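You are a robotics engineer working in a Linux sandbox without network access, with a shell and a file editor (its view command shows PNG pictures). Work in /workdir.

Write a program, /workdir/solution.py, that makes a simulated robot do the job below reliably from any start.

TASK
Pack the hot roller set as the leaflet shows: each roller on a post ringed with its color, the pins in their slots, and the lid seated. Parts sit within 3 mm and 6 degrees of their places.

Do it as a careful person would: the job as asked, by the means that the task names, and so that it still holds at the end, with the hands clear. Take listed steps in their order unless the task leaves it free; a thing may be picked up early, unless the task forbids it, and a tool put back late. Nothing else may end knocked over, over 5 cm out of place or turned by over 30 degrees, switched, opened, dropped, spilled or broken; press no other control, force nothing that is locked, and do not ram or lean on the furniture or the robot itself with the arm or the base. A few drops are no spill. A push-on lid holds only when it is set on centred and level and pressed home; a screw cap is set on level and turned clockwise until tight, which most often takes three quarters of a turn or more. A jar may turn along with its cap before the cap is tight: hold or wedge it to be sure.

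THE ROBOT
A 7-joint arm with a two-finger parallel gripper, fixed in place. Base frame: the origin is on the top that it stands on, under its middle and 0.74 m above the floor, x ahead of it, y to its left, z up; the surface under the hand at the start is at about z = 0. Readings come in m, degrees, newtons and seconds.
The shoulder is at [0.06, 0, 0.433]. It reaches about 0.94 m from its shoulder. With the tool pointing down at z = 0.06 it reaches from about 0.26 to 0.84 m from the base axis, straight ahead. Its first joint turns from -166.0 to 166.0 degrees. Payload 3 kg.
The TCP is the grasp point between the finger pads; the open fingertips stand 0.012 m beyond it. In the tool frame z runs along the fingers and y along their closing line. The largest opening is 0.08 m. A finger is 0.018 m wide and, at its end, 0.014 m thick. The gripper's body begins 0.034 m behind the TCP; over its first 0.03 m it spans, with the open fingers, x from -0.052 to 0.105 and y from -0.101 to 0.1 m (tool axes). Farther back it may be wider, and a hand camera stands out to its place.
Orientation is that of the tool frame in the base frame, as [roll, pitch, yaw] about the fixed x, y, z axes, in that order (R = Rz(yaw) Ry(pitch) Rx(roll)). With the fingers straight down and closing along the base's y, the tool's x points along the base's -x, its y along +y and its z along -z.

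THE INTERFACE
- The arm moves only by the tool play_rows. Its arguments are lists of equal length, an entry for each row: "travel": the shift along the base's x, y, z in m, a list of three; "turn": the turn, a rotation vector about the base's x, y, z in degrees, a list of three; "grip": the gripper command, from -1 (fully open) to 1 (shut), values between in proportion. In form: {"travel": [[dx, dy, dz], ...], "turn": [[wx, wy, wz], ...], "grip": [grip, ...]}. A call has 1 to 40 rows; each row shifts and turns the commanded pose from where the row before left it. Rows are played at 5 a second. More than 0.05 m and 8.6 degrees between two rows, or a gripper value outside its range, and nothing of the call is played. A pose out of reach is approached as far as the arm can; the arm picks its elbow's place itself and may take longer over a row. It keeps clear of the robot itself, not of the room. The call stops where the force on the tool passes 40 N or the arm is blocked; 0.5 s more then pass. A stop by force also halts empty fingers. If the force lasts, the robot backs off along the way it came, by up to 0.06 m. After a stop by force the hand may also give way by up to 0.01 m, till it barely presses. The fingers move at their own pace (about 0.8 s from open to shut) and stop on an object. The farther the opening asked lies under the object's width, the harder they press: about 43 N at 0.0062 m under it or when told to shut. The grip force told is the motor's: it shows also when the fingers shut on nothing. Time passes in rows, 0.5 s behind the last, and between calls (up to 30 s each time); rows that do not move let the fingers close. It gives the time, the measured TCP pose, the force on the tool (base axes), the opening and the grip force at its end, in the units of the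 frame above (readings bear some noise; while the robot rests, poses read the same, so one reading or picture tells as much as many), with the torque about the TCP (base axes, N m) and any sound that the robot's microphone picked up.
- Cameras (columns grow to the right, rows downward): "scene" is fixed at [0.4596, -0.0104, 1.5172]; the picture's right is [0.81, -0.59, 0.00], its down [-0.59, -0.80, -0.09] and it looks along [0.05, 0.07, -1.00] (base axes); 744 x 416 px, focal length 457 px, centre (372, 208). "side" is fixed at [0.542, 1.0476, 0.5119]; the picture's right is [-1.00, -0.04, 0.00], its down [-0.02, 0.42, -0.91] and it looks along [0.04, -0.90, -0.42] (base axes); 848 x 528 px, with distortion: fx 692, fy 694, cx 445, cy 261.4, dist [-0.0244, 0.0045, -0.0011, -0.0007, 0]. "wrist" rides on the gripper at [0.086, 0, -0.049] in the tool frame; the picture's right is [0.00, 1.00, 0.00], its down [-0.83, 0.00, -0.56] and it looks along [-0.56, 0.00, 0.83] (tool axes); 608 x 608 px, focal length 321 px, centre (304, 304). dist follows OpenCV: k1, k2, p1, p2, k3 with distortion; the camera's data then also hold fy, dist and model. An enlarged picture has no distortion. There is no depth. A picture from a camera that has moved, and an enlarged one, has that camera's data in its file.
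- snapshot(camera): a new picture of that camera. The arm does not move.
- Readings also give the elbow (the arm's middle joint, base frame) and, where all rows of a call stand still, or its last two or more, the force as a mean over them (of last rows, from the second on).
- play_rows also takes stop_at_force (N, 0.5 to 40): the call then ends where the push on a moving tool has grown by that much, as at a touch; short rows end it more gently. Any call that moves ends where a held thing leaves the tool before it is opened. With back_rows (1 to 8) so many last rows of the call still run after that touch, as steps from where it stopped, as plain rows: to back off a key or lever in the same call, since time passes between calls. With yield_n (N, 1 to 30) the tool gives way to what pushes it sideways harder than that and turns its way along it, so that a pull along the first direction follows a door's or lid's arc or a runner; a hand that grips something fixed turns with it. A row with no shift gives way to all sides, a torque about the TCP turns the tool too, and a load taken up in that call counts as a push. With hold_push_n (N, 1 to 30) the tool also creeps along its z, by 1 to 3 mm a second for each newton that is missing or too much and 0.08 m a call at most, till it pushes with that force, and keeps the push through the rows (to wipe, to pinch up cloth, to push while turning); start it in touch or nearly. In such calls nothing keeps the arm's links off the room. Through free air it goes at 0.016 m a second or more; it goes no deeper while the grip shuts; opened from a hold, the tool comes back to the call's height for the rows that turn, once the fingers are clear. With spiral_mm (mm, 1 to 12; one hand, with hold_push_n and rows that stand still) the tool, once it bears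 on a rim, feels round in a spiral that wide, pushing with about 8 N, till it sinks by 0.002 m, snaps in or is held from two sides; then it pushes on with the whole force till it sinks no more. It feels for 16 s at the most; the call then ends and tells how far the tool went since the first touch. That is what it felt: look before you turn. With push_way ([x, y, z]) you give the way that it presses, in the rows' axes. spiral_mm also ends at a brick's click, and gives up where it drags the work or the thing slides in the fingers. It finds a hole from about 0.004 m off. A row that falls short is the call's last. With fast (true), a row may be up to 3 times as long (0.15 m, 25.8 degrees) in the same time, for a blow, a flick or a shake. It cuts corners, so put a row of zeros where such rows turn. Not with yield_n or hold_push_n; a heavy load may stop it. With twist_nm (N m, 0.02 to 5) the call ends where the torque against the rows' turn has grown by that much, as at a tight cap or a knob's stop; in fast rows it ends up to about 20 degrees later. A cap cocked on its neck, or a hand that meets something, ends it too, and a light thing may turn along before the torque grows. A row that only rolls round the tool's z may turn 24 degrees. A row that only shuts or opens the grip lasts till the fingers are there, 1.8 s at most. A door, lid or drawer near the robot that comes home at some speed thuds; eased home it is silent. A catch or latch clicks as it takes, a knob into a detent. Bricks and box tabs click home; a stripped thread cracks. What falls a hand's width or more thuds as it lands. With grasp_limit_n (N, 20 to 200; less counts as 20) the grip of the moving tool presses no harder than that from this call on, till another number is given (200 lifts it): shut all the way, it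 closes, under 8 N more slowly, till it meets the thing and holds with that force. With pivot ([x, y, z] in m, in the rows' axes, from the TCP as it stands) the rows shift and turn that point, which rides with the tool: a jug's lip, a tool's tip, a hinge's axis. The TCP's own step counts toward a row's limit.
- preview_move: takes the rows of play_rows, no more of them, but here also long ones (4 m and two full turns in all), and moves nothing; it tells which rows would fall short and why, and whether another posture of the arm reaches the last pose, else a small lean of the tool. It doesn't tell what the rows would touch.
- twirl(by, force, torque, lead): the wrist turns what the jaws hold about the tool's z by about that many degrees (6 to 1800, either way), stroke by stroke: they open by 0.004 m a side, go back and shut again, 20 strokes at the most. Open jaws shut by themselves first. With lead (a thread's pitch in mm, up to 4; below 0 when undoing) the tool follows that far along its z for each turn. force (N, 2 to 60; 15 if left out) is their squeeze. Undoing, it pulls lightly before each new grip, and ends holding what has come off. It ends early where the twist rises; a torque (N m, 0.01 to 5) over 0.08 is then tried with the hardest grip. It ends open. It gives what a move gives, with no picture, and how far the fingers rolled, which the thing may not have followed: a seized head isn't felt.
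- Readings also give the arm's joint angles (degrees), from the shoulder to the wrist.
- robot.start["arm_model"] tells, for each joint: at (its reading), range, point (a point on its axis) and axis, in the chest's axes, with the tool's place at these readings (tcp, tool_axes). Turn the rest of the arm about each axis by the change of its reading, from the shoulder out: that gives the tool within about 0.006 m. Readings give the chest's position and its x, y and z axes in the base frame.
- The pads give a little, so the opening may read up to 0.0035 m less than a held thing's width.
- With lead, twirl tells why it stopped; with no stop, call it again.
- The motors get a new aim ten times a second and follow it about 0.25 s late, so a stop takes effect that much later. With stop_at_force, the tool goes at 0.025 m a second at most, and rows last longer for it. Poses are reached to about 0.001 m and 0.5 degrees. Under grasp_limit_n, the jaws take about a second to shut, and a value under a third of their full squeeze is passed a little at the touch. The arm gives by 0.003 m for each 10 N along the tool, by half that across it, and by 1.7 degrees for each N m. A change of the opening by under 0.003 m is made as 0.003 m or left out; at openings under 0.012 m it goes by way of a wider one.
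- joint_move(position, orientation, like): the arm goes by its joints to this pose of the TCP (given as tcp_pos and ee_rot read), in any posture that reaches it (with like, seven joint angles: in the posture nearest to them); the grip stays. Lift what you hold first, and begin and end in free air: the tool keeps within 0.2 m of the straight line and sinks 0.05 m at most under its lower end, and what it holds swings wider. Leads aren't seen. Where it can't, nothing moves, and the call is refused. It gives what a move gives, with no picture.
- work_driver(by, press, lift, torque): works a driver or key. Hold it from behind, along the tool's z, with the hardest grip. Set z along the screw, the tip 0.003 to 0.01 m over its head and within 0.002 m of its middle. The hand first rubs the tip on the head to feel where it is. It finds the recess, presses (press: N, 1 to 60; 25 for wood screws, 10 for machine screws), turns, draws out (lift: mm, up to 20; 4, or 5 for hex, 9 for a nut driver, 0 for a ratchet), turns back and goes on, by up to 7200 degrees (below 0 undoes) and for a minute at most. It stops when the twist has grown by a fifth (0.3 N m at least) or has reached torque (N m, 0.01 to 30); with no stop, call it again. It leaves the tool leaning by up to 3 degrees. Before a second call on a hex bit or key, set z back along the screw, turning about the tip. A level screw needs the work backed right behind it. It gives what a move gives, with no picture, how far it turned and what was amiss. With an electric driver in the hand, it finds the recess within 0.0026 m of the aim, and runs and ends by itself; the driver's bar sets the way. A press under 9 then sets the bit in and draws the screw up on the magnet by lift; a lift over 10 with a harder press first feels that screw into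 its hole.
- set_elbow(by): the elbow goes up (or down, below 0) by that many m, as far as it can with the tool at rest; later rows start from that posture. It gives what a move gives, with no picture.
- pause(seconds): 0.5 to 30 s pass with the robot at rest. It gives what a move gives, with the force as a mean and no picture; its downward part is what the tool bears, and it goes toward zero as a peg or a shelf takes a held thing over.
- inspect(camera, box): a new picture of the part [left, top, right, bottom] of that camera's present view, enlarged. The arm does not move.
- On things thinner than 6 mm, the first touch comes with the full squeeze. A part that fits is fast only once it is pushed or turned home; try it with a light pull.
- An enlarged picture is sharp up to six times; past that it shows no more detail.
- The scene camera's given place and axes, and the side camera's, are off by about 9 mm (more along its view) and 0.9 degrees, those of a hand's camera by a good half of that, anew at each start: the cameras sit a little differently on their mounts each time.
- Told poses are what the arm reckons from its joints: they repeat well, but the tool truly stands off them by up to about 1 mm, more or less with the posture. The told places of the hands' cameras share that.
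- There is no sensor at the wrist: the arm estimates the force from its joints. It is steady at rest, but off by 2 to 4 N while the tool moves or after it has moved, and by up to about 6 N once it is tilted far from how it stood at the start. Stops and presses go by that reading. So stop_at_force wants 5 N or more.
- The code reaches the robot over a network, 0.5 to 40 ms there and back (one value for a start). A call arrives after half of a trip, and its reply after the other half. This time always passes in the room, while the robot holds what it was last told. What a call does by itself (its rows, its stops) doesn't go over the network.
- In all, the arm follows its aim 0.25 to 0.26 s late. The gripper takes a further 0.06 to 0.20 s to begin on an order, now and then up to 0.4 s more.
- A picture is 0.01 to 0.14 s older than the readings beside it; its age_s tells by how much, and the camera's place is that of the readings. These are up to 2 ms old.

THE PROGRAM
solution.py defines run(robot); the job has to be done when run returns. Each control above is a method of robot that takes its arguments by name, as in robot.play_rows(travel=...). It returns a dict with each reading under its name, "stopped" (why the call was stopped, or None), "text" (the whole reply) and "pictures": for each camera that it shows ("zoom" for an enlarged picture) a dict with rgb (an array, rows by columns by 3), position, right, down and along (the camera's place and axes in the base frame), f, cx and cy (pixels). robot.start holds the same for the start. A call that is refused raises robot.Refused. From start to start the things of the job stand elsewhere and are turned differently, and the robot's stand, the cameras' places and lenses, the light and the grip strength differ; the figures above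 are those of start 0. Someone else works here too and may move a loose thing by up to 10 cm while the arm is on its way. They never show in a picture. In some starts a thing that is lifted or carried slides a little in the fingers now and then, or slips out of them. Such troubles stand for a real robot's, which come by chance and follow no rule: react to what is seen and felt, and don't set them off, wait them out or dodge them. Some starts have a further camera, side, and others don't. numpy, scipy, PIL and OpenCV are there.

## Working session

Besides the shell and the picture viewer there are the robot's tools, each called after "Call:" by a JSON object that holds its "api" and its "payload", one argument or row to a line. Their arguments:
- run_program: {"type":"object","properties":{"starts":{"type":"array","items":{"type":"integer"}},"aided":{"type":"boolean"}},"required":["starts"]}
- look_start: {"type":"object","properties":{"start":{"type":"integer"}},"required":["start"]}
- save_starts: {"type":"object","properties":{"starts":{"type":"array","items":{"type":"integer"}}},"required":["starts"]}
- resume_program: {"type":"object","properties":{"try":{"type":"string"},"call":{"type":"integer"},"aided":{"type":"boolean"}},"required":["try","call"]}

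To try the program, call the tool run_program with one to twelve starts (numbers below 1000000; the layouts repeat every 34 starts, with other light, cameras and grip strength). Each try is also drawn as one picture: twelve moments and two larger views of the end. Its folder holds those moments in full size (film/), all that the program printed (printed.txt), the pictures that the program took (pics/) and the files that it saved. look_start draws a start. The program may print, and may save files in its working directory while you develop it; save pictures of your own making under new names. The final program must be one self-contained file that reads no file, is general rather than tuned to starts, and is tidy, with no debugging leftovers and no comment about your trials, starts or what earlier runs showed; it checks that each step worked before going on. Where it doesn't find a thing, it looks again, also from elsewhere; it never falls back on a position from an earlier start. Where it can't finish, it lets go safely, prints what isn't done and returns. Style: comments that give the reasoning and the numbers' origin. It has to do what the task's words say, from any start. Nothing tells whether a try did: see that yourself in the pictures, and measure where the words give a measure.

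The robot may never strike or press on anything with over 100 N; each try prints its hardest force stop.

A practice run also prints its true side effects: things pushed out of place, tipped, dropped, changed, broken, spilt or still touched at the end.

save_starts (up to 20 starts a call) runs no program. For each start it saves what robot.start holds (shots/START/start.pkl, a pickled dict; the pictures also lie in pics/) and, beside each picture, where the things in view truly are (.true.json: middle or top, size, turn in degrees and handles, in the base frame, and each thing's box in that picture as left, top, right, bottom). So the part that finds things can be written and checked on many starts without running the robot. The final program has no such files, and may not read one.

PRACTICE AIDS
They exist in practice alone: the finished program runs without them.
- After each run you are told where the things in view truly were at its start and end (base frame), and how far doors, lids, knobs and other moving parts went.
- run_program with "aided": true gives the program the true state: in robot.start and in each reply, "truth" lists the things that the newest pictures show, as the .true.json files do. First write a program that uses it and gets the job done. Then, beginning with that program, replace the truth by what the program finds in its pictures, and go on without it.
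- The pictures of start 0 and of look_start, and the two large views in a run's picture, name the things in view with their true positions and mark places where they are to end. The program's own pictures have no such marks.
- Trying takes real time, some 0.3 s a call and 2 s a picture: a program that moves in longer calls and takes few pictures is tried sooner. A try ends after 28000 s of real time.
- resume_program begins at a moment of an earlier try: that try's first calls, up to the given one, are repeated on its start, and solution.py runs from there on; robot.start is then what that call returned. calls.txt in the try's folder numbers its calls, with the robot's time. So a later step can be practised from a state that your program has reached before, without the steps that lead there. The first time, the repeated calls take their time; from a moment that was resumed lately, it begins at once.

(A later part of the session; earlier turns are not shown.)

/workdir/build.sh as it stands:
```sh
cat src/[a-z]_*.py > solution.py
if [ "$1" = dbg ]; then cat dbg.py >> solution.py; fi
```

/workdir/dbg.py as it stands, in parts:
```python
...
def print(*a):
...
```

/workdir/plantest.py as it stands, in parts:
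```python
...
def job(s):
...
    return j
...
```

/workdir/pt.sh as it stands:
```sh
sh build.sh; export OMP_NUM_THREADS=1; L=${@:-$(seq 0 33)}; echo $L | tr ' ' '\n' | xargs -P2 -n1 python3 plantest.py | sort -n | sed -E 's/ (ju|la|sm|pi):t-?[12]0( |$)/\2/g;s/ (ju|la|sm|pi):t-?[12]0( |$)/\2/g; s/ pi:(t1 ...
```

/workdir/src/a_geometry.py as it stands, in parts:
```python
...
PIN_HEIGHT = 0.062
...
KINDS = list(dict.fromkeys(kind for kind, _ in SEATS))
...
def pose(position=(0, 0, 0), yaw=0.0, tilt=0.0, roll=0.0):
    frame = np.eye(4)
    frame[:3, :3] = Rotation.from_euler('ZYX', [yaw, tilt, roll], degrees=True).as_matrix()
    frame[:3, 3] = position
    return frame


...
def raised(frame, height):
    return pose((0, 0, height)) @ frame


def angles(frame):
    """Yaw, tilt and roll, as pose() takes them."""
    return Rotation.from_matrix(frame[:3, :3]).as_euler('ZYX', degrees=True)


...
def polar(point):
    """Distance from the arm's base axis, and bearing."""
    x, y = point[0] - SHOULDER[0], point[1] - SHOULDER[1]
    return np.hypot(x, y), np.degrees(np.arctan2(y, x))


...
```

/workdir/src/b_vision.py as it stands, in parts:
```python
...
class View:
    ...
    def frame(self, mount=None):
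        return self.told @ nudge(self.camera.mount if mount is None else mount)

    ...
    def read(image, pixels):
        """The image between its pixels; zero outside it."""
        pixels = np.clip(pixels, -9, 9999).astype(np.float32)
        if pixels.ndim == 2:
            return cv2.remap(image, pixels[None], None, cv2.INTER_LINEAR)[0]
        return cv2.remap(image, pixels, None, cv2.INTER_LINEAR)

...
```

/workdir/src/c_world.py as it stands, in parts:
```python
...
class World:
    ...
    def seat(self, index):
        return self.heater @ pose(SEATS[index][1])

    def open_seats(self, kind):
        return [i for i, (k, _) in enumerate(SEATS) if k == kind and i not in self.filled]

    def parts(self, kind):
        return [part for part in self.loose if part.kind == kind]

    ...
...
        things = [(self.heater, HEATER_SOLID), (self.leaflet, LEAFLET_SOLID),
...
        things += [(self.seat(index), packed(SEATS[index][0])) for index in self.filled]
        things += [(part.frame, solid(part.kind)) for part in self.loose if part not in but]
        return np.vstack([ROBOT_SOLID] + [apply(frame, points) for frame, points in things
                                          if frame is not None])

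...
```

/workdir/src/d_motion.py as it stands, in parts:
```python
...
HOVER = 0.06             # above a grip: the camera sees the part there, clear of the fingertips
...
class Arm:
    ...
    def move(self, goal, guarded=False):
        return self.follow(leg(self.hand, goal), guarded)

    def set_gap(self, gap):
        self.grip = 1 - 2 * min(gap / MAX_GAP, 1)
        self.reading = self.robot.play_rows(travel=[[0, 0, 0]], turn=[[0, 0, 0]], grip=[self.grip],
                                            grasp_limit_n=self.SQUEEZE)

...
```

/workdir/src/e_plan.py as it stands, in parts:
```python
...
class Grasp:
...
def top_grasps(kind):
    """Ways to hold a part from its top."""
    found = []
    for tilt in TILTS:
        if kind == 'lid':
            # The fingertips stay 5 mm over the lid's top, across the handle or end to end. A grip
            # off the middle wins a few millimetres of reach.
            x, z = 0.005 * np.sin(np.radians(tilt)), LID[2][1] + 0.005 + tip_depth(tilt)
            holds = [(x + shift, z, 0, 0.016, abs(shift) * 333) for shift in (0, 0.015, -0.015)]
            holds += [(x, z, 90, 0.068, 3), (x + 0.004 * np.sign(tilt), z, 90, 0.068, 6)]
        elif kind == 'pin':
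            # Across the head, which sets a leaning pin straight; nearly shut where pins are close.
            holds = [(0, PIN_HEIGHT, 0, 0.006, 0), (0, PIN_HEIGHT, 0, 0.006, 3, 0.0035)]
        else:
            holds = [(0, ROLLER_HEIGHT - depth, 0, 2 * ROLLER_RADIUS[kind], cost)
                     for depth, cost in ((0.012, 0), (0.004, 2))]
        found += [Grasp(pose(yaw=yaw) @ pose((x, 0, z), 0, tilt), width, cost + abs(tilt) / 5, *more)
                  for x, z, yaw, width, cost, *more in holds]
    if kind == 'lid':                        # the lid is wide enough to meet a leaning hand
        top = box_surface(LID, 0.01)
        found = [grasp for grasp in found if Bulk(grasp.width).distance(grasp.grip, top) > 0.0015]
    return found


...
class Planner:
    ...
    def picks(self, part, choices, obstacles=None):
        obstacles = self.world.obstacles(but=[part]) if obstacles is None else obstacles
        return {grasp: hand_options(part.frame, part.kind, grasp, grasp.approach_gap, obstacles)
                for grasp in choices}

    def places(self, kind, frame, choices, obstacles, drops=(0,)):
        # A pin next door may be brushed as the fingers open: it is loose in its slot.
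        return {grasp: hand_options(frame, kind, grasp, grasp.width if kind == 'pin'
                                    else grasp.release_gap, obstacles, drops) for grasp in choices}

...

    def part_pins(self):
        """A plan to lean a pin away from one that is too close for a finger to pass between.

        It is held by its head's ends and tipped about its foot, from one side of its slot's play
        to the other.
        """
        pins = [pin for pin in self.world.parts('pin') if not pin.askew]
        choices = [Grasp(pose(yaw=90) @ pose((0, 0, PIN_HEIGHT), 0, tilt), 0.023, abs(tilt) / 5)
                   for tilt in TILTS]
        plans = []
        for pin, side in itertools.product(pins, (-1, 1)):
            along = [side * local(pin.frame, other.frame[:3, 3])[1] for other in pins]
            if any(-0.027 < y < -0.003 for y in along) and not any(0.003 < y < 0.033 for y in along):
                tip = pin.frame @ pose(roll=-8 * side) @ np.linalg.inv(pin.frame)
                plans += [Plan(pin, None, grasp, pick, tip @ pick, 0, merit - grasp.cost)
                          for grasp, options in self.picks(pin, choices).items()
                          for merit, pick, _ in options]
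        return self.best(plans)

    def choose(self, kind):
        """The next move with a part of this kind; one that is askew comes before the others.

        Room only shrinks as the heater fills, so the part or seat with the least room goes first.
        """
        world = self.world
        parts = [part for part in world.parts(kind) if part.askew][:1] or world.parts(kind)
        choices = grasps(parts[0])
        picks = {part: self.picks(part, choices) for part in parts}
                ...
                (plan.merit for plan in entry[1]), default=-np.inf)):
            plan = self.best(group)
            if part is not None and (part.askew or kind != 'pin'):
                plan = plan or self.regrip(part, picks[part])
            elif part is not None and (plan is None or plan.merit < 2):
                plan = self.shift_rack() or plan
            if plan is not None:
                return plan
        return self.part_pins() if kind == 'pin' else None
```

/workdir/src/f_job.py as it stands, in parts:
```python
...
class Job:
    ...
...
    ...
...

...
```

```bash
        """Makes sure that the carried part, if any, is still between the fingers."""
        if self.carried is None:
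            return
        if stopped:                          # the fingers may not have closed on nothing yet
            self.arm.set_gap(0)
        if self.arm.gap < 0.002:
            self.carried, self.doubt = None, self.arm.hand[:3, 3]
            self.arm.wait(3)                 # for it to come to rest
            raise Setback(f'the {name(self.kind)} slipped out of the fingers')

    def drag(self, plan):
        """Moves a pin without taking it out of the rack."""
        arm, world = self.arm, self.world
        arm.move(plan.place, guarded=True)
        shift = pose(np.append((arm.hand - plan.pick)[:2, 3], 0))
        if turned(plan.pick, plan.place) < 4:                # the whole rack came along
            self.planner.may_shift_rack = False
            world.rack = shift @ world.rack
            for pin in world.parts('pin'):
                pin.frame = shift @ pin.frame
        arm.set_gap(plan.grasp.release_gap)
        arm.move(raised(arm.hand, HOVER))
        self.mistrust(plan.part)

    def lift(self, plan):
        self.world.loose.remove(plan.part)
        self.carried = plan
        # Slowly at first, so that the part slides off whatever it touches.
        self.check_hold(self.arm.move(raised(plan.pick, 0.03), guarded=True))
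        self.check_hold(self.arm.move(raised(plan.pick, HOVER)))

    def aim(self, plan):
        """Looks at the part's place from straight above it; gives the hand's goal."""
        world, goal = self.world, plan.place
        if plan.seat is None:
            self.travel(self.bulk.lifted(goal, HOVER))
            self.look()
            if self.bulk.distance(goal, world.obstacles()) < 0:
                raise Setback('the place is not free')
            return goal
        measured = False
        while True:
            goal = nearest_hand(world.seat(plan.seat), self.kind, plan.grasp.grip, goal)
            if measured and apart(goal, self.arm.hand) < 0.01 and turned(goal, self.arm.hand) < 8:
                break
            self.travel(self.bulk.lifted(goal, CRUISE))
            if not (world.measure_heater([self.picture()]) or measured):
                self.find_heater_again()
            measured = True
        if Bulk(plan.grasp.width).clearance(raised(goal, plan.drop), world.obstacles()) < -0.002:
            raise Setback('there is no room for the hand at the seat')
        return goal

    def put(self, plan):
        """Lowers the part under a force limit; where it meets an edge, tries again close by."""
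        arm, kind = self.arm, self.kind
        # It may have slid down in the fingers by 5 mm. A touch higher up than this is a miss.
        limit = 0.012
        if plan.seat is not None and kind != 'lid':
            limit = ENGAGEMENT[kind] - (0.005 if kind == 'pin' else 0.016)
        for x, y in FEELING:
            goal = self.aim(plan)
            goal = pose(apply(pose(yaw=angles(goal)[0]), (x, y, 0))) @ goal
            self.check_hold(arm.move(raised(goal, arm.hand[2, 3] - goal[2, 3] - 0.005)))
            # The arm gives by 3 mm under 10 N, which presses the lid home.
            press = 0.003 if kind == 'lid' else 0.001
            self.check_hold(arm.move(raised(goal, plan.drop - press), guarded=True))
            if arm.hand[2, 3] - goal[2, 3] < limit:
                return self.let_go()
            self.check_hold(arm.move(raised(arm.hand, 0.02)))
        raise Setback(f'the {name(kind)} does not go into its place')

    def let_go(self):
        plan, self.carried = self.carried, None
        self.arm.set_gap(plan.grasp.release_gap)
        self.doubt = middle(self.kind, self.arm.hand @ np.linalg.inv(plan.grasp.grip))
        self.arm.move(backed_off(self.arm.hand, HOVER + 0.01))

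    def put_back(self):
        """Sets the carried part down where it came from or, failing that, where the hand is."""
        arm, pick = self.arm, self.carried.pick
        with contextlib.suppress(Setback):
            self.travel(raised(pick, HOVER))
        if self.carried is not None:
            arm.move(raised(arm.hand, pick[2, 3] - arm.hand[2, 3]), guarded=True)
            self.let_go()

    def handle(self, plan):
        if not self.approach(plan):
            return
        self.grip(plan)
        if plan.stays_in_rack:
            return self.drag(plan)
        self.lift(plan)
        self.put(plan)
        if plan.seat is not None:
            self.world.filled.add(plan.seat)
            self.doubt, self.arm.wary, self.planner.mishaps = None, False, []
            self.verify([plan.seat])

    # -- the whole of it

    def begin(self, kind):
        """What is due before a step of the leaflet."""
        world = self.world
        if kind == 'pin' and world.parts(kind):              # seen from afar, they can't be parted
            self.doubt = np.mean([pin.frame[:3, 3] for pin in world.parts(kind)], axis=0)
        if kind == 'lid':                                    # nothing can be mended under it
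            self.go_over(world.heater[:3, 3], 0.22, past=-0.05)
            self.verify(sorted(world.filled))
        self.kind = kind

    def step(self):
        """Does the next thing that the state of the table calls for."""
        world = self.world
        if not self.surveyed:
            return self.survey()
        if self.carried is not None:
            return self.put_back()
        kind = next(filter(world.open_seats, KINDS))
        if kind != self.kind:
            self.begin(kind)
        if self.doubt is not None or not world.parts(kind):
            near, self.doubt = self.doubt, None
            return self.seek(kind, near)
        plan = self.planner.choose(kind)
        if plan is None:
            self.mistrust(max(world.parts(kind), key=lambda part: (part.askew, part.distance)))
            raise Setback(f'no grip leaves room for the {name(kind)}')
        try:
            self.handle(plan)
        except Setback:
            self.planner.mishaps += [plan.pick, plan.place]
            raise

    def pack(self):
        most = idle = 0
        while len(self.world.filled) < len(SEATS) and idle < PATIENCE:
            try:
                self.step()
            except (Setback, self.robot.Refused) as trouble:
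                print(f'Setback: {trouble}.')
            idle = 0 if len(self.world.filled) > most else idle + 1
            most = max(most, len(self.world.filled))

    def wind_up(self):
        """Leaves the hand empty and clear of everything, and says how far the job got."""
        with contextlib.suppress(Setback, self.robot.Refused):
            if self.carried is not None:
                self.put_back()
            self.arm.move(self.bulk.lifted(self.arm.hand, CRUISE + HOVER), guarded=True)
        left = [f'{len(self.world.open_seats(kind))} x {name(kind)}'
                for kind in filter(self.world.open_seats, KINDS)]
        print(f'Not done; still to be packed: {", ".join(left)}.' if left
              else 'Done: all rollers and pins are packed and the lid is seated.')


def run(robot):
    job = Job(robot)
    try:
        job.pack()
    finally:
        job.wind_up()
E
python3 - <<'E'
import re
p='/workdir/src/a_geometry.py'; s=open(p).read()
s=s.replace("UPPER_ARM, FOREARM = 0.3266, 0.3928\n","UPPER_ARM, FOREARM = 0.3266, 0.3928\nLINK_RADIUS, FOREARM_BEND = 0.065, 0.06      # the forearm meets the wrist from its left side\n")
s=s.replace("import copy\n","")
open(p,'w').write(s)
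p='/workdir/src/c_world.py'; s=open(p).read()
a=s.index("    def obstacles(self"); b=s.index("    def behind_leaflet")
s=s[:a]+'''    def obstacles(self, but=(), rack=True):
        things = [(self.heater, HEATER_SOLID), (self.leaflet, LEAFLET_SOLID),
                  (self.rack if rack else None, box_surface(RACK, 0.01))]
        things += [(self.seat(index), packed(SEATS[index][0])) for index in self.filled]
        things += [(part.frame, solid(part.kind)) for part in self.loose if part not in but]
        return np.vstack([ROBOT_SOLID] + [apply(frame, points) for frame, points in things
                                          if frame is not None])

    def measure_heater(self, views, guess=None):
        """Fits the heater anew; False if its edges aren't there. A real shift needs more proof."""
        frame, share = fit(views, heater_shape(self.filled), self.heater if guess is None else guess,
                           ON_TABLE, reaches=(6, 3, 2))
        agrees = share > (0.55 if apart(frame, self.heater) < 0.0025 else 0.7)
        if agrees:
            self.heater = frame
        return agrees

    def is_seated(self, views, index):
        """Whether the newest view shows a seat's part home; the lid's height takes two views."""
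        kind, seat = SEATS[index][0], self.seat(index)
        if kind in ROLLER_RADIUS:
            return any(np.linalg.norm(dot[:2] - seat[:2, 3]) < 0.003
                       for dot in find_dots(views[-1], kind, seat[2, 3] + ROLLER_HEIGHT))
        if kind == 'lid':
            frame, share = fit(views, part_shape(kind), seat, ANYHOW)
            return len(views) > 1 and share > 0.5 and is_home(kind, frame, seat)
        frame, share = fit(views[-1:], part_shape(kind), seat, ON_TABLE)
        return share > 0.5 and (np.abs(local(seat, frame[:3, 3])[:2]) < (0.003, 0.003 + PIN_LEAN)).all()

'''+s[b:]
open(p,'w').write(s)
E
cat > dbg.py <<'E'


# ---- dev only
import time as _time, builtins as _bi
_T = {'truth': [], 'n': 0, 'pic': 0, 'job': None}
def _near(kind, p):
    c = [t for t in _T['truth'] if kind in t['name']]
    return min(c, key=lambda t: np.linalg.norm(np.array(t['centre']) - p), default=None)
def _err(kind, frame):
    c = apply(frame, (0, 0, {'lid': .0505, 'heater': .046}.get(kind, .031))); t = _near(kind, c)
    if t is None: return ''
    e = (c - t['centre']) * 1000
    y = '' if kind in ROLLER_RADIUS else ' yaw%.1f' % ((angles(frame)[0] - t['yaw'] + 90) % 180 - 90)
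    return 'ERR(%.1f %.1f %.1f%s tilt %s)' % (*e, y, t['tilt'])
def log(s):
    _OUT.write('[%d p%d t%.0f] %s\n' % (_T['n'], _T['pic'], _T['job'].arm.reading['time_s'], s)); _OUT.flush()
def _wrap(cls, meth, after):
    f = getattr(cls, meth) if isinstance(cls, type) else cls[meth]
    def g(*a, **k):
        r = f(*a, **k); after(r, *a, **k); return r
    if isinstance(cls, type): setattr(cls, meth, g)
    else: cls[meth] = g
def _plan(p, pl, kind):
    if p is None: return log('plan NONE ' + ' '.join(str(np.round(x.frame[:2, 3], 3)) for x in pl.world.parts(kind)))
    log('plan %s%s m%.1f z%.3f %s w%.3f s%.4f pick r%.2f %s place r%.2f %s drop %.3f seat %s' % (p.part.kind, '*' * p.part.askew, p.merit, p.grasp.grip[2, 3], np.round(angles(p.grasp.grip)[:2]), p.grasp.width, p.grasp.slack, polar(p.pick[:3, 3])[0], np.round([wrist_turn(p.pick), angles(p.pick)[1]]), polar(p.place[:3, 3])[0], np.round([wrist_turn(p.place), angles(p.place)[1]]), p.drop, p.seat))
_wrap(Planner, 'choose', _plan)
_wrap(Job, 'approach', lambda r, j, p: log('approach %s %s' % (r, _err(p.part.kind, p.part.frame))))
_wrap(Job, 'grip', lambda r, j, p: log('grip gap %.4f' % j.arm.gap))
_wrap(Job, 'calibrate', lambda r, j: log('calibrate share %.2f mount %s %s %s' % (_T['share'], np.round(j.camera.mount[:3] * 1000, 1), np.round(np.degrees(j.camera.mount[3:]), 2), _err('heater', j.world.heater))))
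def _fit(r, views, shape, frame, *a, **k): _T['share'] = r[1]; _T['fit'] = r[0]; _T['moved'] = 1000 * apart(r[0], frame)
_wrap(globals(), 'fit', _fit)
_wrap(World, 'measure_heater', lambda r, w, *a: log('heater %s share %.2f moved %.1f %s' % (r, _T['share'], _T['moved'], _err('heater', _T['fit']))))
def _seated(r, w, views, i):
    k = SEATS[i][0]
    if k in ROLLER_RADIUS: return r or log('seated %d False' % i)
    log('seated %d %s share %.2f off %s %s' % (i, r, _T['share'], np.round(1000 * local(w.seat(i), _T['fit'][:3, 3]), 1), np.round(angles(np.linalg.inv(w.seat(i)) @ _T['fit']), 1)))
_wrap(World, 'is_seated', _seated)
_wrap(globals(), 'locate', lambda r, v, e, kind, near: log('locate %s near %s share %.2f -> %s' % (kind, np.round(near, 3), _T['share'], None if r is None else '%s axis %s %s' % (np.round(middle(kind, r), 3), np.round(r[:3, 2], 2), _err(kind, r)))))
_wrap(World, 'adopt', lambda r, w, kind, f: log('adopt ' + ' '.join('%s%s %s' % (np.round(middle(kind, p.frame), 3), '*' * p.askew, np.round(p.frame[:3, 2], 2)) for p in w.parts(kind)[-1:]) + ' filled %d' % len(w.filled)))
_seek = Job.seek
def _sk(self, kind, near):
    log('seek %s missing %d near %s' % (kind, self.world.missing(kind), None if near is None else np.round(near, 3))); return _seek(self, kind, near)
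Job.seek = _sk
def _aim(r, j, p): _T['goal'] = r
_wrap(Job, 'aim', _aim)
def _mv(r, arm, goal, guarded=False):
    d = 1000 * np.linalg.norm(arm.hand[:3, 3] - goal[:3, 3])
    if d > 2 or r: log('move short %.1f guarded %s F %s %s' % (d, guarded, arm.reading['wrist_force'], 'STOP' if r else arm.reading['text'][:600].replace('\n', ' | ') if d > 5 else ''))
_wrap(Arm, 'move', _mv)
class _Spy:
    def __init__(s, r): s._r = r
    def __getattr__(s, k):
        f = getattr(s._r, k)
        if k in ('start', 'Refused'): return f
        def g(**kw):
            _T['n'] += 1
            o = f(**kw)
            if k == 'snapshot': _T['pic'] += 1; _T['truth'] = o.get('truth') or []
            if isinstance(_T['truth'], dict): _T['truth'] = _T['truth'].get('things', [])
            if k == 'preview_move':
                if 'would fall short' in o: _OUT.write('   preview: %s\n' % str(o['would fall short'])[:150])
            elif (o.get('stopped') and 'as was asked' not in o['stopped']) or 'sound' in o['text']:
                _OUT.write('   [%d] %s stopped=%s %s\n' % (_T['n'], k, str(o.get('stopped'))[:70], [l for l in o['text'].split('\n') if 'sound' in l]))
            return o
        return g
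_CTX = []
def _pic(v, self):
    w = self.world
    _CTX.append(dict(hand=v.hand, gap=v.gap, mount=self.camera.mount.copy(), white=self.camera.white, held=self.held, kind=self.kind, heater=w.heater, leaflet=w.leaflet, rack=w.rack, filled=set(w.filled), loose=[(p.kind, p.frame, p.askew) for p in w.loose], truth=_T['truth'], call=_T['n'], load=v.load))
    if self.held is not None:
        t = _near(self.kind, apply(v.hand @ self.held, (0, 0, .031)))
        if t:
            e = local(v.hand, t['centre']) - apply(self.held, (0, 0, .0505 if self.kind == 'lid' else .031))
            _OUT.write('   true in hand %s tilt %s gap %.4f\n' % (np.round(e * 1000, 1), t['tilt'], v.gap))
_wrap(Job, 'picture', _pic)
_wrap(Job, '__init__', lambda r, j, robot: _T.update(job=j))
_run = run
def print(*a):
    log('PRINT ' + ' '.join(str(x) for x in a)); _bi.print(*[str(x)[:90] for x in a])
def run(robot):
    global _OUT
    _OUT = open('log.txt', 'w'); t0 = _time.process_time()
    try: _run(_Spy(robot))
    except Exception:
        import traceback; _OUT.write(traceback.format_exc()); raise
    finally: _OUT.write('cpu %.0f sim %.0f\n' % (_time.process_time() - t0, _T['job'].arm.reading['time_s'])); _OUT.close(); import pickle; pickle.dump(_CTX, open('ctx.pkl', 'wb'))
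E
cat > rep.py <<'E'
import sys,glob,re,os
N=int(os.environ.get("N",14)); W=int(os.environ.get("W",135))
for d in sorted(glob.glob(f'runs/{sys.argv[1]}_start{sys.argv[2] if sys.argv[2:] else "*"}'),key=lambda d:int(d.split('start')[1])):
    L=open(d+'/log.txt').read().split('\n'); plan=''; npre=0; nshow=0; out=[]
    for l in L:
        show=False; num=lambda pat:[float(x) for x in re.search(pat,l).group(1).split()]
        if ' plan ' in l:
            plan=l
            if 'NONE' in l or '*' in l or 'seat None' in l: show=True; plan=''
        elif 'preview:' in l: npre+=1
        elif 'true in hand' in l:
            e=num(r'\[(.*?)\]'); show=max(abs(e[0]),abs(e[1]))>2.6 or abs(e[2])>6 or num(r'tilt (\S+)')[0]>3
        elif ' calibrate ' in l: show=num(r'share (\S+)')[0]<.85
        elif '] heater ' in l: show='False' in l or num(r'moved (\S+)')[0]>3
        elif ' approach ' in l: show=False
        elif '] grip ' in l: show=False
        elif '] move short' in l: show=num(r'short (\S+)')[0]>7
        elif '] seated ' in l: show='False' in l and not 'seated 14' in l
        elif '] seek' in l: show='missing 0' not in l
        elif l.startswith('cpu') or 'PRINT Done' in l: pass
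        else: show=bool(l.strip())
        if show:
            if plan and nshow<N: out.append('   '+re.sub(r'\[\d+ p\d+ t\d+\] plan ','',plan)[:W]); plan=''
            nshow+=1
            if nshow<=N or "Not done" in l or 'Error' in l: out.append(l[:W])
    print('==',d,'DONE' if any('PRINT Done' in l for l in L) else 'FAIL','previews failed',npre,L[-2]); print('\n'.join(out)) if out else None
E
cat > plantest.py <<'E'
import sys,time,pickle,os,numpy as np
from geo import truth
import solution as S
LEAF=pickle.load(open('leaf.pkl','rb')) if os.path.exists('leaf.pkl') else {}
class Fake:
    start=dict(tcp_pos=[.4,0,.35],ee_rot=[180,0,180],finger_gap=.08,time_s=0)
class FA(S.Arm):
    hand=None; gap=.08
    def can_follow(s,p): return True
class AllTable:
    clear=1
    def sample(s,im,pts): return np.ones(len(pts))
def world(s):
    w=S.World(); w.leaflet=LEAF.get(s); seen=[]
    for t in truth(s):
        k=t['name'].replace('roller','').strip(); c=t['centre']
        F=S.pose((c[0],c[1],.004*(k=='pin')),0 if k in S.ROLLER_RADIUS else t['yaw'])
        if k=='heater': w.heater=F
        else: w.loose.append(S.Part(k,F))
    pins=w.parts('pin')
    if pins: w.rack=S.pose(np.r_[np.mean([p.frame[:2,3] for p in pins],0),0],S.angles(pins[0].frame)[0])
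    return w
def job(s):
    j=S.Job(Fake); j.arm=FA(Fake); j.arm.hand=S.pose((.4,0,.35)); j.world=w=world(s); j.planner=S.Planner(w,j.arm); j.planner.table=[(AllTable(),1)]
    return j
def do(j,kind,out):
    w=j.world; j.kind=kind; p=j.planner.choose(kind)
    if p is None:
        out.append('FAIL:%s(%s)'%(kind,' '.join('%.2f'%S.polar(x.frame[:3,3])[0] for x in w.parts(kind)))); return None
    part=p.part; a=S.angles(p.grasp.grip); tag=''
    j.arm.gap=p.grasp.approach_gap
    if j.route(S.backed_off(p.pick,S.HOVER)) is None: tag+='!R1'
    if p.stays_in_rack:
        sh=p.place[:3,3]-p.pick[:3,3]
        if S.turned(p.pick,p.place)<4:
            w.rack=S.pose(sh)@w.rack; j.planner.may_shift_rack=False
            for x in w.parts('pin'): x.frame=S.pose(sh)@x.frame
            out.append('RACK%st%d%s'%(np.round(sh[:2]*1000).astype(int).tolist(),round(a[1]),tag))
        else: part.frame=S.pose(sh*(1,1,0))@part.frame; out.append('LEAN')
        return p
    j.arm.hand=S.raised(p.pick,S.HOVER); w.loose.remove(part); j.carried=p; j.arm.gap=p.grasp.width
    g=j.bulk.lifted(p.place,S.CRUISE if p.seat is not None else S.HOVER)
    if j.route(g) is None: tag+='!R2'
    j.arm.hand=S.raised(p.place,S.HOVER+.01); j.carried=None
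    if p.seat is None: w.adopt(kind,p.place@np.linalg.inv(p.grasp.grip)); tag+='~'+'L'*w.loose[-1].askew
    else: w.filled.add(p.seat)
    if part.askew: tag+='*'
    if p.grasp.width>.06: tag+='W'
    if p.grasp.slack<.005: tag+='n'
    if abs(a[1])>1: tag+='t%d'%round(a[1])
    if p.drop and kind!='pin': tag+='d%d'%(p.drop*1000)
    if p.merit<0: tag+='m%d'%p.merit
    if tag: out.append(kind[:2]+':'+tag)
    return p
def test(s):
    j=job(s); w=j.world; out=[]
    for kind in S.KINDS:
        n=0
        while w.open_seats(kind) and w.parts(kind) and n<10:
            n+=1
            if do(j,kind,out) is None: w.filled|=set(w.open_seats(kind)); [w.loose.remove(x) for x in w.parts(kind)]
    return out
if __name__=='__main__':
    for s in (map(int,sys.argv[1:]) if sys.argv[1:] else range(34)):
        t=time.time(); print(s,' '.join(test(s)),'%.0fs'%(time.time()-t),flush=True)
E
sed -i 's/w.loose=\[S.Part(k,f) for k,f in c\[.loose.\]\]/w.loose=[S.Part(x[0],x[1],askew=len(x)>2 and x[2]) for x in c["loose"]]/' ld.py
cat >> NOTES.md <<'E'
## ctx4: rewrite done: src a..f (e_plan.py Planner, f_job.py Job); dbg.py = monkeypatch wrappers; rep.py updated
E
time sh pt.sh
```

```text
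Traceback (most recent call last):
Traceback (most recent call last):
  File "/workdir/plantest.py", line 3, in <module>
    import solution as S
  File "/workdir/solution.py", line 1085, in <module>
    class Plan:
  File "/workdir/solution.py", line 1088, in Plan
    grasp: Grasp
           ^^^^^
NameError: name 'Grasp' is not defined
  File "/workdir/plantest.py", line 3, in <module>
    import solution as S
  File "/workdir/solution.py", line 1085, in <module>
    class Plan:
    ...<6 lines>...
        merit: float
  File "/workdir/solution.py", line 1088, in Plan
    grasp: Grasp
           ^^^^^
NameError: name 'Grasp' is not defined
Traceback (most recent call last):
  File "/workdir/plantest.py", line 3, in <module>
    import solution as S
  File "/workdir/solution.py", line 1085, in <module>
    class Plan:
  File "/workdir/solution.py", line 1088, in Plan
    grasp: Grasp
           ^^^^^
NameError: name 'Grasp' is not defined
Traceback (most recent call last):
  File "/workdir/plantest.py", line 3, in <module>
    import solution as S
  File "/workdir/solution.py", line 1085, in <module>
    class Plan:
  File "/workdir/solution.py", line 1088, in Plan
    grasp: Grasp
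           ^^^^^
NameError: name 'Grasp' is not defined
Traceback (most recent call last):
  File "/workdir/plantest.py", line 3, in <module>
    import solution as S
  File "/workdir/solution.py", line 1085, in <module>
    class Plan:
  File "/workdir/solution.py", line 1088, in Plan
    grasp: Grasp
           ^^^^^
NameError: name 'Grasp' is not defined
Traceback (most recent call last):
  File "/workdir/plantest.py", line 3, in <module>
    import solution as S
  File "/workdir/solution.py", line 1085, in <module>
    class Plan:
  File "/workdir/solution.py", line 1088, in Plan
    grasp: Grasp
           ^^^^^
NameError: name 'Grasp' is not defined
Traceback (most recent call last):
  File "/workdir/plantest.py", line 3, in <module>
    import solution as S
  File "/workdir/solution.py", line 1085, in <module>
    class Plan:
  File "/workdir/solution.py", line 1088, in Plan
    grasp: Grasp
           ^^^^^
NameError: name 'Grasp' is not defined
Traceback (most recent call last):
  File "/workdir/plantest.py", line 3, in <module>
    import solution as S
  File "/workdir/solution.py", line 1085, in <module>
    class Plan:
  File "/workdir/solution.py", line 1088, in Plan
    grasp: Grasp
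           ^^^^^
NameError: name 'Grasp' is not defined
Traceback (most recent call last):
  File "/workdir/plantest.py", line 3, in <module>
    import solution as S
  File "/workdir/solution.py", line 1085, in <module>
    class Plan:
  File "/workdir/solution.py", line 1088, in Plan
    grasp: Grasp
           ^^^^^
NameError: name 'Grasp' is not defined
Traceback (most recent call last):
  File "/workdir/plantest.py", line 3, in <module>
    import solution as S
  File "/workdir/solution.py", line 1085, in <module>
    class Plan:
  File "/workdir/solution.py", line 1088, in Plan
    grasp: Grasp
           ^^^^^
NameError: name 'Grasp' is not defined
Traceback (most recent call last):
  File "/workdir/plantest.py", line 3, in <module>
    import solution as S
  File "/workdir/solution.py", line 1085, in <module>
    class Plan:
  File "/workdir/solution.py", line 1088, in Plan
    grasp: Grasp
           ^^^^^
NameError: name 'Grasp' is not defined
Traceback (most recent call last):
  File "/workdir/plantest.py", line 3, in <module>
    import solution as S
  File "/workdir/solution.py", line 1085, in <module>
    class Plan:
  File "/workdir/solution.py", line 1088, in Plan
    grasp: Grasp
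           ^^^^^
NameError: name 'Grasp' is not defined
Traceback (most recent call last):
  File "/workdir/plantest.py", line 3, in <module>
    import solution as S
  File "/workdir/solution.py", line 1085, in <module>
    class Plan:
  File "/workdir/solution.py", line 1088, in Plan
    grasp: Grasp
           ^^^^^
NameError: name 'Grasp' is not defined
Traceback (most recent call last):
  File "/workdir/plantest.py", line 3, in <module>
    import solution as S
  File "/workdir/solution.py", line 1085, in <module>
    class Plan:
  File "/workdir/solution.py", line 1088, in Plan
    grasp: Grasp
           ^^^^^
NameError: name 'Grasp' is not defined
Traceback (most recent call last):
  File "/workdir/plantest.py", line 3, in <module>
    import solution as S
  File "/workdir/solution.py", line 1085, in <module>
    class Plan:
  File "/workdir/solution.py", line 1088, in Plan
    grasp: Grasp
           ^^^^^
NameError: name 'Grasp' is not defined
Traceback (most recent call last):
  File "/workdir/plantest.py", line 3, in <module>
    import solution as S
  File "/workdir/solution.py", line 1085, in <module>
    class Plan:
  File "/workdir/solution.py", line 1088, in Plan
    grasp: Grasp
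           ^^^^^
NameError: name 'Grasp' is not defined
Traceback (most recent call last):
  File "/workdir/plantest.py", line 3, in <module>
    import solution as S
  File "/workdir/solution.py", line 1085, in <module>
    class Plan:
  File "/workdir/solution.py", line 1088, in Plan
    grasp: Grasp
           ^^^^^
NameError: name 'Grasp' is not defined
Traceback (most recent call last):
  File "/workdir/plantest.py", line 3, in <module>
    import solution as S
  File "/workdir/solution.py", line 1085, in <module>
    class Plan:
  File "/workdir/solution.py", line 1088, in Plan
    grasp: Grasp
           ^^^^^
NameError: name 'Grasp' is not defined
Traceback (most recent call last):
  File "/workdir/plantest.py", line 3, in <module>
    import solution as S
  File "/workdir/solution.py", line 1085, in <module>
    class Plan:
  File "/workdir/solution.py", line 1088, in Plan
    grasp: Grasp
           ^^^^^
NameError: name 'Grasp' is not defined
Traceback (most recent call last):
  File "/workdir/plantest.py", line 3, in <module>
    import solution as S
  File "/workdir/solution.py", line 1085, in <module>
    class Plan:
  File "/workdir/solution.py", line 1088, in Plan
    grasp: Grasp
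           ^^^^^
NameError: name 'Grasp' is not defined
Traceback (most recent call last):
  File "/workdir/plantest.py", line 3, in <module>
    import solution as S
  File "/workdir/solution.py", line 1085, in <module>
    class Plan:
  File "/workdir/solution.py", line 1088, in Plan
    grasp: Grasp
           ^^^^^
NameError: name 'Grasp' is not defined
Traceback (most recent call last):
  File "/workdir/plantest.py", line 3, in <module>
    import solution as S
  File "/workdir/solution.py", line 1085, in <module>
    class Plan:
  File "/workdir/solution.py", line 1088, in Plan
    grasp: Grasp
           ^^^^^
NameError: name 'Grasp' is not defined
Traceback (most recent call last):
  File "/workdir/plantest.py", line 3, in <module>
    import solution as S
  File "/workdir/solution.py", line 1085, in <module>
    class Plan:
  File "/workdir/solution.py", line 1088, in Plan
    grasp: Grasp
           ^^^^^
NameError: name 'Grasp' is not defined
Traceback (most recent call last):
  File "/workdir/plantest.py", line 3, in <module>
    import solution as S
  File "/workdir/solution.py", line 1085, in <module>
    class Plan:
  File "/workdir/solution.py", line 1088, in Plan
    grasp: Grasp
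           ^^^^^
NameError: name 'Grasp' is not defined
Traceback (most recent call last):
  File "/workdir/plantest.py", line 3, in <module>
    import solution as S
  File "/workdir/solution.py", line 1085, in <module>
    class Plan:
  File "/workdir/solution.py", line 1088, in Plan
    grasp: Grasp
           ^^^^^
NameError: name 'Grasp' is not defined
Traceback (most recent call last):
  File "/workdir/plantest.py", line 3, in <module>
    import solution as S
  File "/workdir/solution.py", line 1085, in <module>
    class Plan:
  File "/workdir/solution.py", line 1088, in Plan
    grasp: Grasp
           ^^^^^
NameError: name 'Grasp' is not defined
Traceback (most recent call last):
  File "/workdir/plantest.py", line 3, in <module>
    import solution as S
  File "/workdir/solution.py", line 1085, in <module>
    class Plan:
  File "/workdir/solution.py", line 1088, in Plan
    grasp: Grasp
           ^^^^^
NameError: name 'Grasp' is not defined
Traceback (most recent call last):
  File "/workdir/plantest.py", line 3, in <module>
    import solution as S
  File "/workdir/solution.py", line 1085, in <module>
    class Plan:
  File "/workdir/solution.py", line 1088, in Plan
    grasp: Grasp
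           ^^^^^
NameError: name 'Grasp' is not defined
Traceback (most recent call last):
  File "/workdir/plantest.py", line 3, in <module>
    import solution as S
  File "/workdir/solution.py", line 1085, in <module>
    class Plan:
  File "/workdir/solution.py", line 1088, in Plan
    grasp: Grasp
           ^^^^^
NameError: name 'Grasp' is not defined
Traceback (most recent call last):
  File "/workdir/plantest.py", line 3, in <module>
    import solution as S
  File "/workdir/solution.py", line 1085, in <module>
    class Plan:
  File "/workdir/solution.py", line 1088, in Plan
    grasp: Grasp
           ^^^^^
NameError: name 'Grasp' is not defined
Traceback (most recent call last):
  File "/workdir/plantest.py", line 3, in <module>
    import solution as S
  File "/workdir/solution.py", line 1085, in <module>
    class Plan:
  File "/workdir/solution.py", line 1088, in Plan
    grasp: Grasp
           ^^^^^
NameError: name 'Grasp' is not defined
Traceback (most recent call last):
  File "/workdir/plantest.py", line 3, in <module>
    import solution as S
  File "/workdir/solution.py", line 1085, in <module>
    class Plan:
  File "/workdir/solution.py", line 1088, in Plan
    grasp: Grasp
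           ^^^^^
NameError: name 'Grasp' is not defined
Traceback (most recent call last):
  File "/workdir/plantest.py", line 3, in <module>
    import solution as S
  File "/workdir/solution.py", line 1085, in <module>
    class Plan:
  File "/workdir/solution.py", line 1088, in Plan
    grasp: Grasp
           ^^^^^
NameError: name 'Grasp' is not defined
Traceback (most recent call last):
  File "/workdir/plantest.py", line 3, in <module>
    import solution as S
  File "/workdir/solution.py", line 1085, in <module>
    class Plan:
  File "/workdir/solution.py", line 1088, in Plan
    grasp: Grasp
           ^^^^^
NameError: name 'Grasp' is not defined

real	0m6.436s
user	0m11.038s
sys	0m1.195s
```

```bash
cd /workdir && rm src/e_job.py && sh build.sh && python3 -c "import solution" && (time sh pt.sh) 2>&1 | tail -45 | cut -c1-200
```

```text
0 la:t30 li:Wt-40 22s
1 la:t40 28s
2 sm:t30 pi:t50m-9 pi:nt30 FAIL:pin(0.50 0.51 0.54) li:t10 26s
3 ju:t-40 pi:t20m-2 29s
4 ju:t30 pi:t20m-2 li:t-20 28s
5 li:Wt-20 29s
6 ju:t40 pi:t20 li:t-10 29s
7 ju:t40 ju:t30d6 la:t20 pi:m-1 pi:t20m-1 23s
8 la:t30 pi:t30 pi:t20m-3 pi:t20m-3 pi:t20m-4 24s
9 la:t20d6 pi:m0 24s
10 ju:t-30 li:Wt-20 27s
11 RACK[0, -35]t20 pi:t30 pi:t20m-6 pi:t20m0 FAIL:pin(0.20) 29s
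12 RACK[-25, -25]t10 pi:t20m-5 pi:t20m0 li:t10 28s
13 28s
14 la:t-40 la:t30 la:t30 li:t10 18s
15 ju:t30 sm:t10 li:Wt-20 25s
16 pi:t30 pi:t20m-3 li:t10 23s
17 sm:t30 li:Wt-30 24s
18 24s
19 la:t40 pi:t40 pi:t50m-11 pi:t50m-11 25s
20 la:t10 pi:t50m-9 pi:t50m-5 FAIL:pin(0.40) 24s
21 li:Wt-40 26s
22 ju:t40 li:Wt-10 29s
23 la:t30 pi:t30 pi:t20m-3 22s
24 RACK[32, -13]t20 pi:t30 pi:t20m-4 pi:t20m-5 pi:t20m0 FAIL:pin(0.19) 29s
25 li:Wt-30 27s
26 ju:t30 ju:t30 la:t20 RACK[-25, 25]t20 pi:t40 pi:t20m-3 pi:nt50m-15 pi:t40 FAIL:pin(0.21) li:t10 21s
27 ju:t30 li:Wt-20 28s
28 la:t50m-2 pi:t20m-2 pi:t20m-2 pi:t20m-4 25s
29 sm:t10 26s
30 ju:t40 25s
31 RACK[32, 13]t0 pi:m0 30s
32 li:t-20 27s
33 li:Wt-40 26s

real	7m36.068s
user	14m24.041s
sys	0m23.800s
```

```bash
cd /workdir && cat > t8.py <<'E'
import sys,numpy as np
from plantest import *
for s in map(int,sys.argv[1:]):
    j=job(s); w=j.world; P=j.planner
    for k in S.KINDS[:3]:
        w.filled|=set(w.open_seats(k)); [w.loose.remove(x) for x in w.parts(k)]
    pins=sorted(w.parts('pin'),key=lambda p:S.polar(p.frame[:3,3])[0])
    print('== layout',s,'rack',np.round(w.rack[:2,3],3),'yaw-bearing %.0f'%((S.angles(w.rack)[0]-S.polar(w.rack[:3,3])[1]+90)%180-90),'pins r',[round(S.polar(p.frame[:3,3])[0],2) for p in pins],'| seats r',[round(S.polar(w.seat(i)[:3,3])[0],2) for i in range(9,14)],'yaw-bearing %.0f'%((S.angles(w.heater)[0]-S.polar(w.seat(11)[:3,3])[1]+90)%180-90))
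    for name,yaw,wd in (('thin',0,.006),('wide',90,.023)):
        ch=[S.Grasp(S.pose(yaw=yaw)@S.pose((0,0,S.PIN_HEIGHT),0,t),wd,0) for t in (-40,-30,-20,-10,0,10,20,30,40,50)]
        f=lambda d:''.join('%3s'%('.' if not d[g] else '%d'%d[g][0][0]) for g in ch)
        print(name,'pick ',' |'.join(f(P.picks(p,ch)) for p in pins[:3]))
        print(name,'place',' |'.join(f(P.places('pin',w.seat(i),ch,w.obstacles(),np.linspace(0,.0138,5))) for i in (9,11,13)))
E
python3 t8.py 2 20 19 11 24 26 12 31 8
```

```text
== layout 2 rack [0.347 0.419] yaw-bearing 27 pins r [np.float64(0.48), np.float64(0.5), np.float64(0.51), np.float64(0.52), np.float64(0.54)] | seats r [np.float64(0.18), np.float64(0.2), np.float64(0.22), np.float64(0.24), np.float64(0.26)] yaw-bearing 66
thin pick    .  .  .  .  4  5  4  4  2  1 |  .  .  .  .  3  5  4  3  2  . |  .  .  .  .  3  3  2  .  .  .
thin place   .  .  .  .  .  .  .  .  .  0 |  .  .  .  .  .  .  .  .  4 -1 |  .  .  .  .  .  .  .  7  4 -1
wide pick    6  6  6  6  6  6  6  6  6  6 |  5  3  2  2  2  2  2  3  5  5 |  3  3  6  3  3  4  6  3  .  .
wide place   5  .  .  .  .  .  .  .  6  5 |  6  6  .  .  .  .  .  7  7  5 |  6  6  6  .  .  .  7  7  7  7
== layout 20 rack [0.441 0.124] yaw-bearing 28 pins r [np.float64(0.38), np.float64(0.39), np.float64(0.4), np.float64(0.41), np.float64(0.43)] | seats r [np.float64(0.21), np.float64(0.24), np.float64(0.26), np.float64(0.28), np.float64(0.31)] yaw-bearing 76
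thin pick    2  4  4  6  7  6  4  4  2  1 |  1  3  4  5  6  5  4  3  2  1 |  .  .  2  3  3  3  2  .  .  .
thin place   .  .  .  .  .  .  .  .  .  0 |  .  .  .  .  .  .  .  7  4 -1 |  7  7  7  7  7  7  7  7  6  6
wide pick    .  7  7  7  7  7  7  7  7  7 |  .  7  7  7  7  7  7  7  7  7 |  7  7  7  7  7  7  7  7  .  .
wide place   5  5  .  .  .  .  .  6  6  5 |  6  6  6  .  .  .  7  7  7  5 |  6  6  6  6  7  7  7  7  7  7
== layout 19 rack [0.33  0.498] yaw-bearing 21 pins r [np.float64(0.55), np.float64(0.56), np.float64(0.57), np.float64(0.58), np.float64(0.59)] | seats r [np.float64(0.2), np.float64(0.22), np.float64(0.24), np.float64(0.25), np.float64(0.27)] yaw-bearing 49
thin pick    .  .  .  4  7  5  4  4  2  . |  .  .  .  .  4  5  3  3  2  . |  .  .  .  .  4  4  2  1  1  .
thin place   .  .  .  .  .  .  .  .  5  0 |  .  .  .  .  .  .  .  7  5 -1 |  .  .  .  .  .  .  7  7  4 -1
wide pick    .  2  7  7  7  7  7  6  .  . |  0  3  7  7  7  7  7  7  1  . |  7  7  7  7  7  7  7  7  0  .
wide place   5  .  .  .  .  .  .  .  6  5 |  6  6  .  .  .  .  .  7  7  5 |  6  6  6  6  .  7  7  7  7  7
== layout 11 rack [ 0.227 -0.132] yaw-bearing -54 pins r [np.float64(0.17), np.float64(0.19), np.float64(0.21), np.float64(0.24), np.float64(0.26)] | seats r [np.float64(0.34), np.float64(0.36), np.float64(0.38), np.float64(0.41), np.float64(0.43)] yaw-bearing -74
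thin pick    .  .  .  .  .  .  .  .  .  . |  .  .  .  .  .  .  .  .  .  . |  .  .  .  .  .  .  .  .  .  .
thin place   7  7  7  7  7  7  7  7  7  7 |  7  7  7  7  7  7  7  7  7  7 |  7  7  7  7  7  7  7  7  7  7
wide pick    .  .  .  .  .  .  .  .  .  . |  .  .  .  .  .  .  .  7  1  . |  .  .  .  .  .  .  .  7  1  .
wide place   .  .  .  7  7  7  7  7  6  5 |  7  7  7  7  7  7  7  7  7  5 |  6  7  7  7  7  7  7  7  7  7
== layout 24 rack [0.233 0.114] yaw-bearing -50 pins r [np.float64(0.17), np.float64(0.19), np.float64(0.21), np.float64(0.23), np.float64(0.25)] | seats r [np.float64(0.25), np.float64(0.28), np.float64(0.3), np.float64(0.32), np.float64(0.35)] yaw-bearing 78
thin pick    .  .  .  .  .  .  .  .  1  0 |  .  .  .  .  .  .  .  .  1  . |  .  0  .  .  .  .  .  0  0  0
thin place   .  .  .  .  .  .  .  7  5  0 |  7  7  .  .  7  7  7  7  6  6 |  7  7  7  7  7  7  7  7  6  6
wide pick    .  .  .  .  .  .  .  .  .  . |  .  .  .  .  .  .  .  .  .  . |  .  .  .  .  .  .  .  .  .  .
wide place   5  5  6  .  .  .  7  6  6  5 |  6  6  6  6  7  7  7  7  7  5 |  6  6  6  7  7  7  7  7  7  7
== layout 26 rack [0.251 0.093] yaw-bearing -48 pins r [np.float64(0.17), np.float64(0.19), np.float64(0.21), np.float64(0.23), np.float64(0.26)] | seats r [np.float64(0.39), np.float64(0.38), np.float64(0.36), np.float64(0.35), np.float64(0.33)] yaw-bearing 38
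thin pick    .  .  .  .  .  .  .  .  .  . |  .  .  .  .  .  .  .  1  .  . |  .  .  .  .  .  .  .  .  .  .
thin place   .  .  7  7  7  7  7  7  7  7 |  . -3  7  7  7  7  7  7  7  7 |  .  .  .  7  7  7  7  7  7  7
wide pick    .  .  .  .  .  .  .  .  .  . |  .  .  .  .  .  .  .  .  .  . |  .  .  .  .  .  .  .  2  1  .
wide place   6  6  7  7  7  7  7  7  7  7 |  7  7  7  7  7  7  7  7  7  5 |  7  7  7  7  7  7  7  7  6  6
== layout 12 rack [ 0.205 -0.198] yaw-bearing -29 pins r [np.float64(0.22), np.float64(0.23), np.float64(0.25), np.float64(0.26), np.float64(0.28)] | seats r [np.float64(0.52), np.float64(0.54), np.float64(0.55), np.float64(0.57), np.float64(0.59)] yaw-bearing -41
thin pick    1  2  3  .  .  .  4  3  2  1 |  1  2  3  .  .  .  4  3  1  . |  .  .  0  .  .  .  1  .  .  .
thin place   6  6  6  7  7  7  7  7  7  7 |  6  6  6  7  7  7  7  7  7  7 |  6  6  6  7  7  7  7  7  7  7
wide pick    .  .  .  .  .  .  .  .  .  . |  .  .  .  .  .  .  .  6  1  . |  .  .  .  .  .  .  7  7  2  .
wide place   7  7  7  7  7  7  7  6  6  6 |  7  7  7  7  7  7  7  7  7  5 |  6  7  7  7  7  7  7  7  7  7
== layout 31 rack [0.289 0.167] yaw-bearing -84 pins r [np.float64(0.22), np.float64(0.25), np.float64(0.28), np.float64(0.31), np.float64(0.34)] | seats r [np.float64(0.42), np.float64(0.43), np.float64(0.44), np.float64(0.46), np.float64(0.47)] yaw-bearing -33
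thin pick    .  .  .  .  .  .  .  .  .  . |  .  .  .  .  .  .  .  2  0  . |  .  .  .  2  2  2  1  .  .  .
thin place   6  6  6  7  7  7  7  7  7  7 |  6  6  6  7  7  7  7  7  7  7 |  6  6  6  7  7  7  7  7  7  7
wide pick    .  .  .  .  .  .  .  .  .  . |  .  .  .  .  .  .  .  .  .  . |  .  .  .  .  .  .  .  .  .  .
wide place   7  7  7  7  7  7  7  6  6  6 |  7  7  7  7  7  7  7  7  7  5 |  6  7  7  7  7  7  7  7  7  7
== layout 8 rack [0.555 0.178] yaw-bearing 32 pins r [np.float64(0.5), np.float64(0.51), np.float64(0.53), np.float64(0.54), np.float64(0.56)] | seats r [np.float64(0.23), np.float64(0.25), np.float64(0.27), np.float64(0.29), np.float64(0.31)] yaw-bearing 50
thin pick    .  4  5  6  7  6  5  4  2  1 |  .  .  .  .  3  5  3  3  2  0 |  .  .  .  .  3  4  2  1  1  0
thin place   .  .  .  .  .  .  .  7  5  0 |  .  .  .  .  .  .  7  7  5 -1 |  .  .  .  .  7  7  7  7  4 -1
wide pick    7  7  7  7  7  7  7  7  7  7 |  7  2  .  .  .  .  .  1  7  7 |  .  .  .  .  .  .  .  .  .  .
wide place   5  5  .  .  .  .  .  6  6  5 |  6  6  6  .  .  .  7  7  7  5 |  6  6  6  6  7  7  7  7  7  7
```

```bash
cd /workdir && python3 - <<'E'
p='/workdir/src/e_plan.py'; s=open(p).read()
s=s.replace("""            # Across the head, which sets a leaning pin straight; nearly shut where pins are close.
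            holds = [(0, PIN_HEIGHT, 0, 0.006, 0), (0, PIN_HEIGHT, 0, 0.006, 3, 0.0035)]
""","""            # Across the head, which sets a leaning pin straight; nearly shut where pins are close.
            # Held end to end it keeps its lean and has to be felt into its slot.
            holds = [(0, PIN_HEIGHT, 0, 0.006, 0), (0, PIN_HEIGHT, 0, 0.006, 3, 0.0035),
                     (0, PIN_HEIGHT, 90, 0.023, 14)]
""")
a=s.index("    def part_pins"); b=s.index("    def choose")
s=s[:a]+s[b:]
s=s.replace("        return self.part_pins() if kind == 'pin' else None\n","        return None\n")
open(p,'w').write(s)
p='/workdir/src/f_job.py'; s=open(p).read()
a=s.index("    def drag("); b=s.index("    def lift(")
s=s[:a]+'''    def draw_rack(self, plan):
        """Slides the rack along by the pin that is in the fingers."""
        arm, world = self.arm, self.world
        self.planner.may_shift_rack = False
        arm.move(plan.place, guarded=True)
        shift = pose(np.append((arm.hand - plan.pick)[:2, 3], 0))
        world.rack = shift @ world.rack
        for pin in world.parts('pin'):
            pin.frame = shift @ pin.frame
        arm.set_gap(plan.grasp.release_gap)
        arm.move(raised(arm.hand, HOVER))
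        self.doubt = world.rack[:3, 3]

'''+s[b:]
s=s.replace("return self.drag(plan)","return self.draw_rack(plan)").replace("stays_in_rack","draws_rack")
open(p,'w').write(s)
E
sed -i 's/stays_in_rack/draws_rack/' src/e_plan.py plantest.py; sed -i "s/if p.grasp.width>.06: tag+='W'/if p.grasp.width>.06 or p.grasp.width==.023: tag+='W'/" plantest.py; sh pt.sh 2 20 19 11 24 26 12 31 8 28
```

```text
2 sm:t30 pi:t50m-9 pi:Wt30m-9 pi:Wt40m-12 pi:Wt20m-5 pi:Wt20m-6 li:t10 24s
8 la:t30 pi:t30 pi:t20m-3 pi:t20m-3 pi:t20m-4 26s
11 RACK[0, -35]t20 pi:t30 pi:t20m-6 pi:t20m0 FAIL:pin(0.20) 31s
12 RACK[-25, -25]t10 pi:Wt10m-2 pi:t20m0 li:t10 30s
19 la:t40 pi:t40 pi:Wt30m-9 pi:Wt30m-9 pi:t20m-3 28s
20 la:t10 pi:Wt30m-6 pi:Wt20m-5 pi:Wt20m-5 pi:t20m-2 24s
24 RACK[32, -13]t20 pi:t30 pi:Wt10m-1 pi:Wt20m-5 pi:t20m0 FAIL:pin(0.19) 30s
26 ju:t30 ju:t30 la:t20 RACK[-25, 25]t20 pi:t40 pi:t20m-3 pi:nt50m-15 pi:t40 FAIL:pin(0.21) li:t10 23s
28 la:t50m-2 pi:t20m-2 pi:t20m-2 pi:t20m-4 26s
31 RACK[32, 13]t0 pi:W 32s
```

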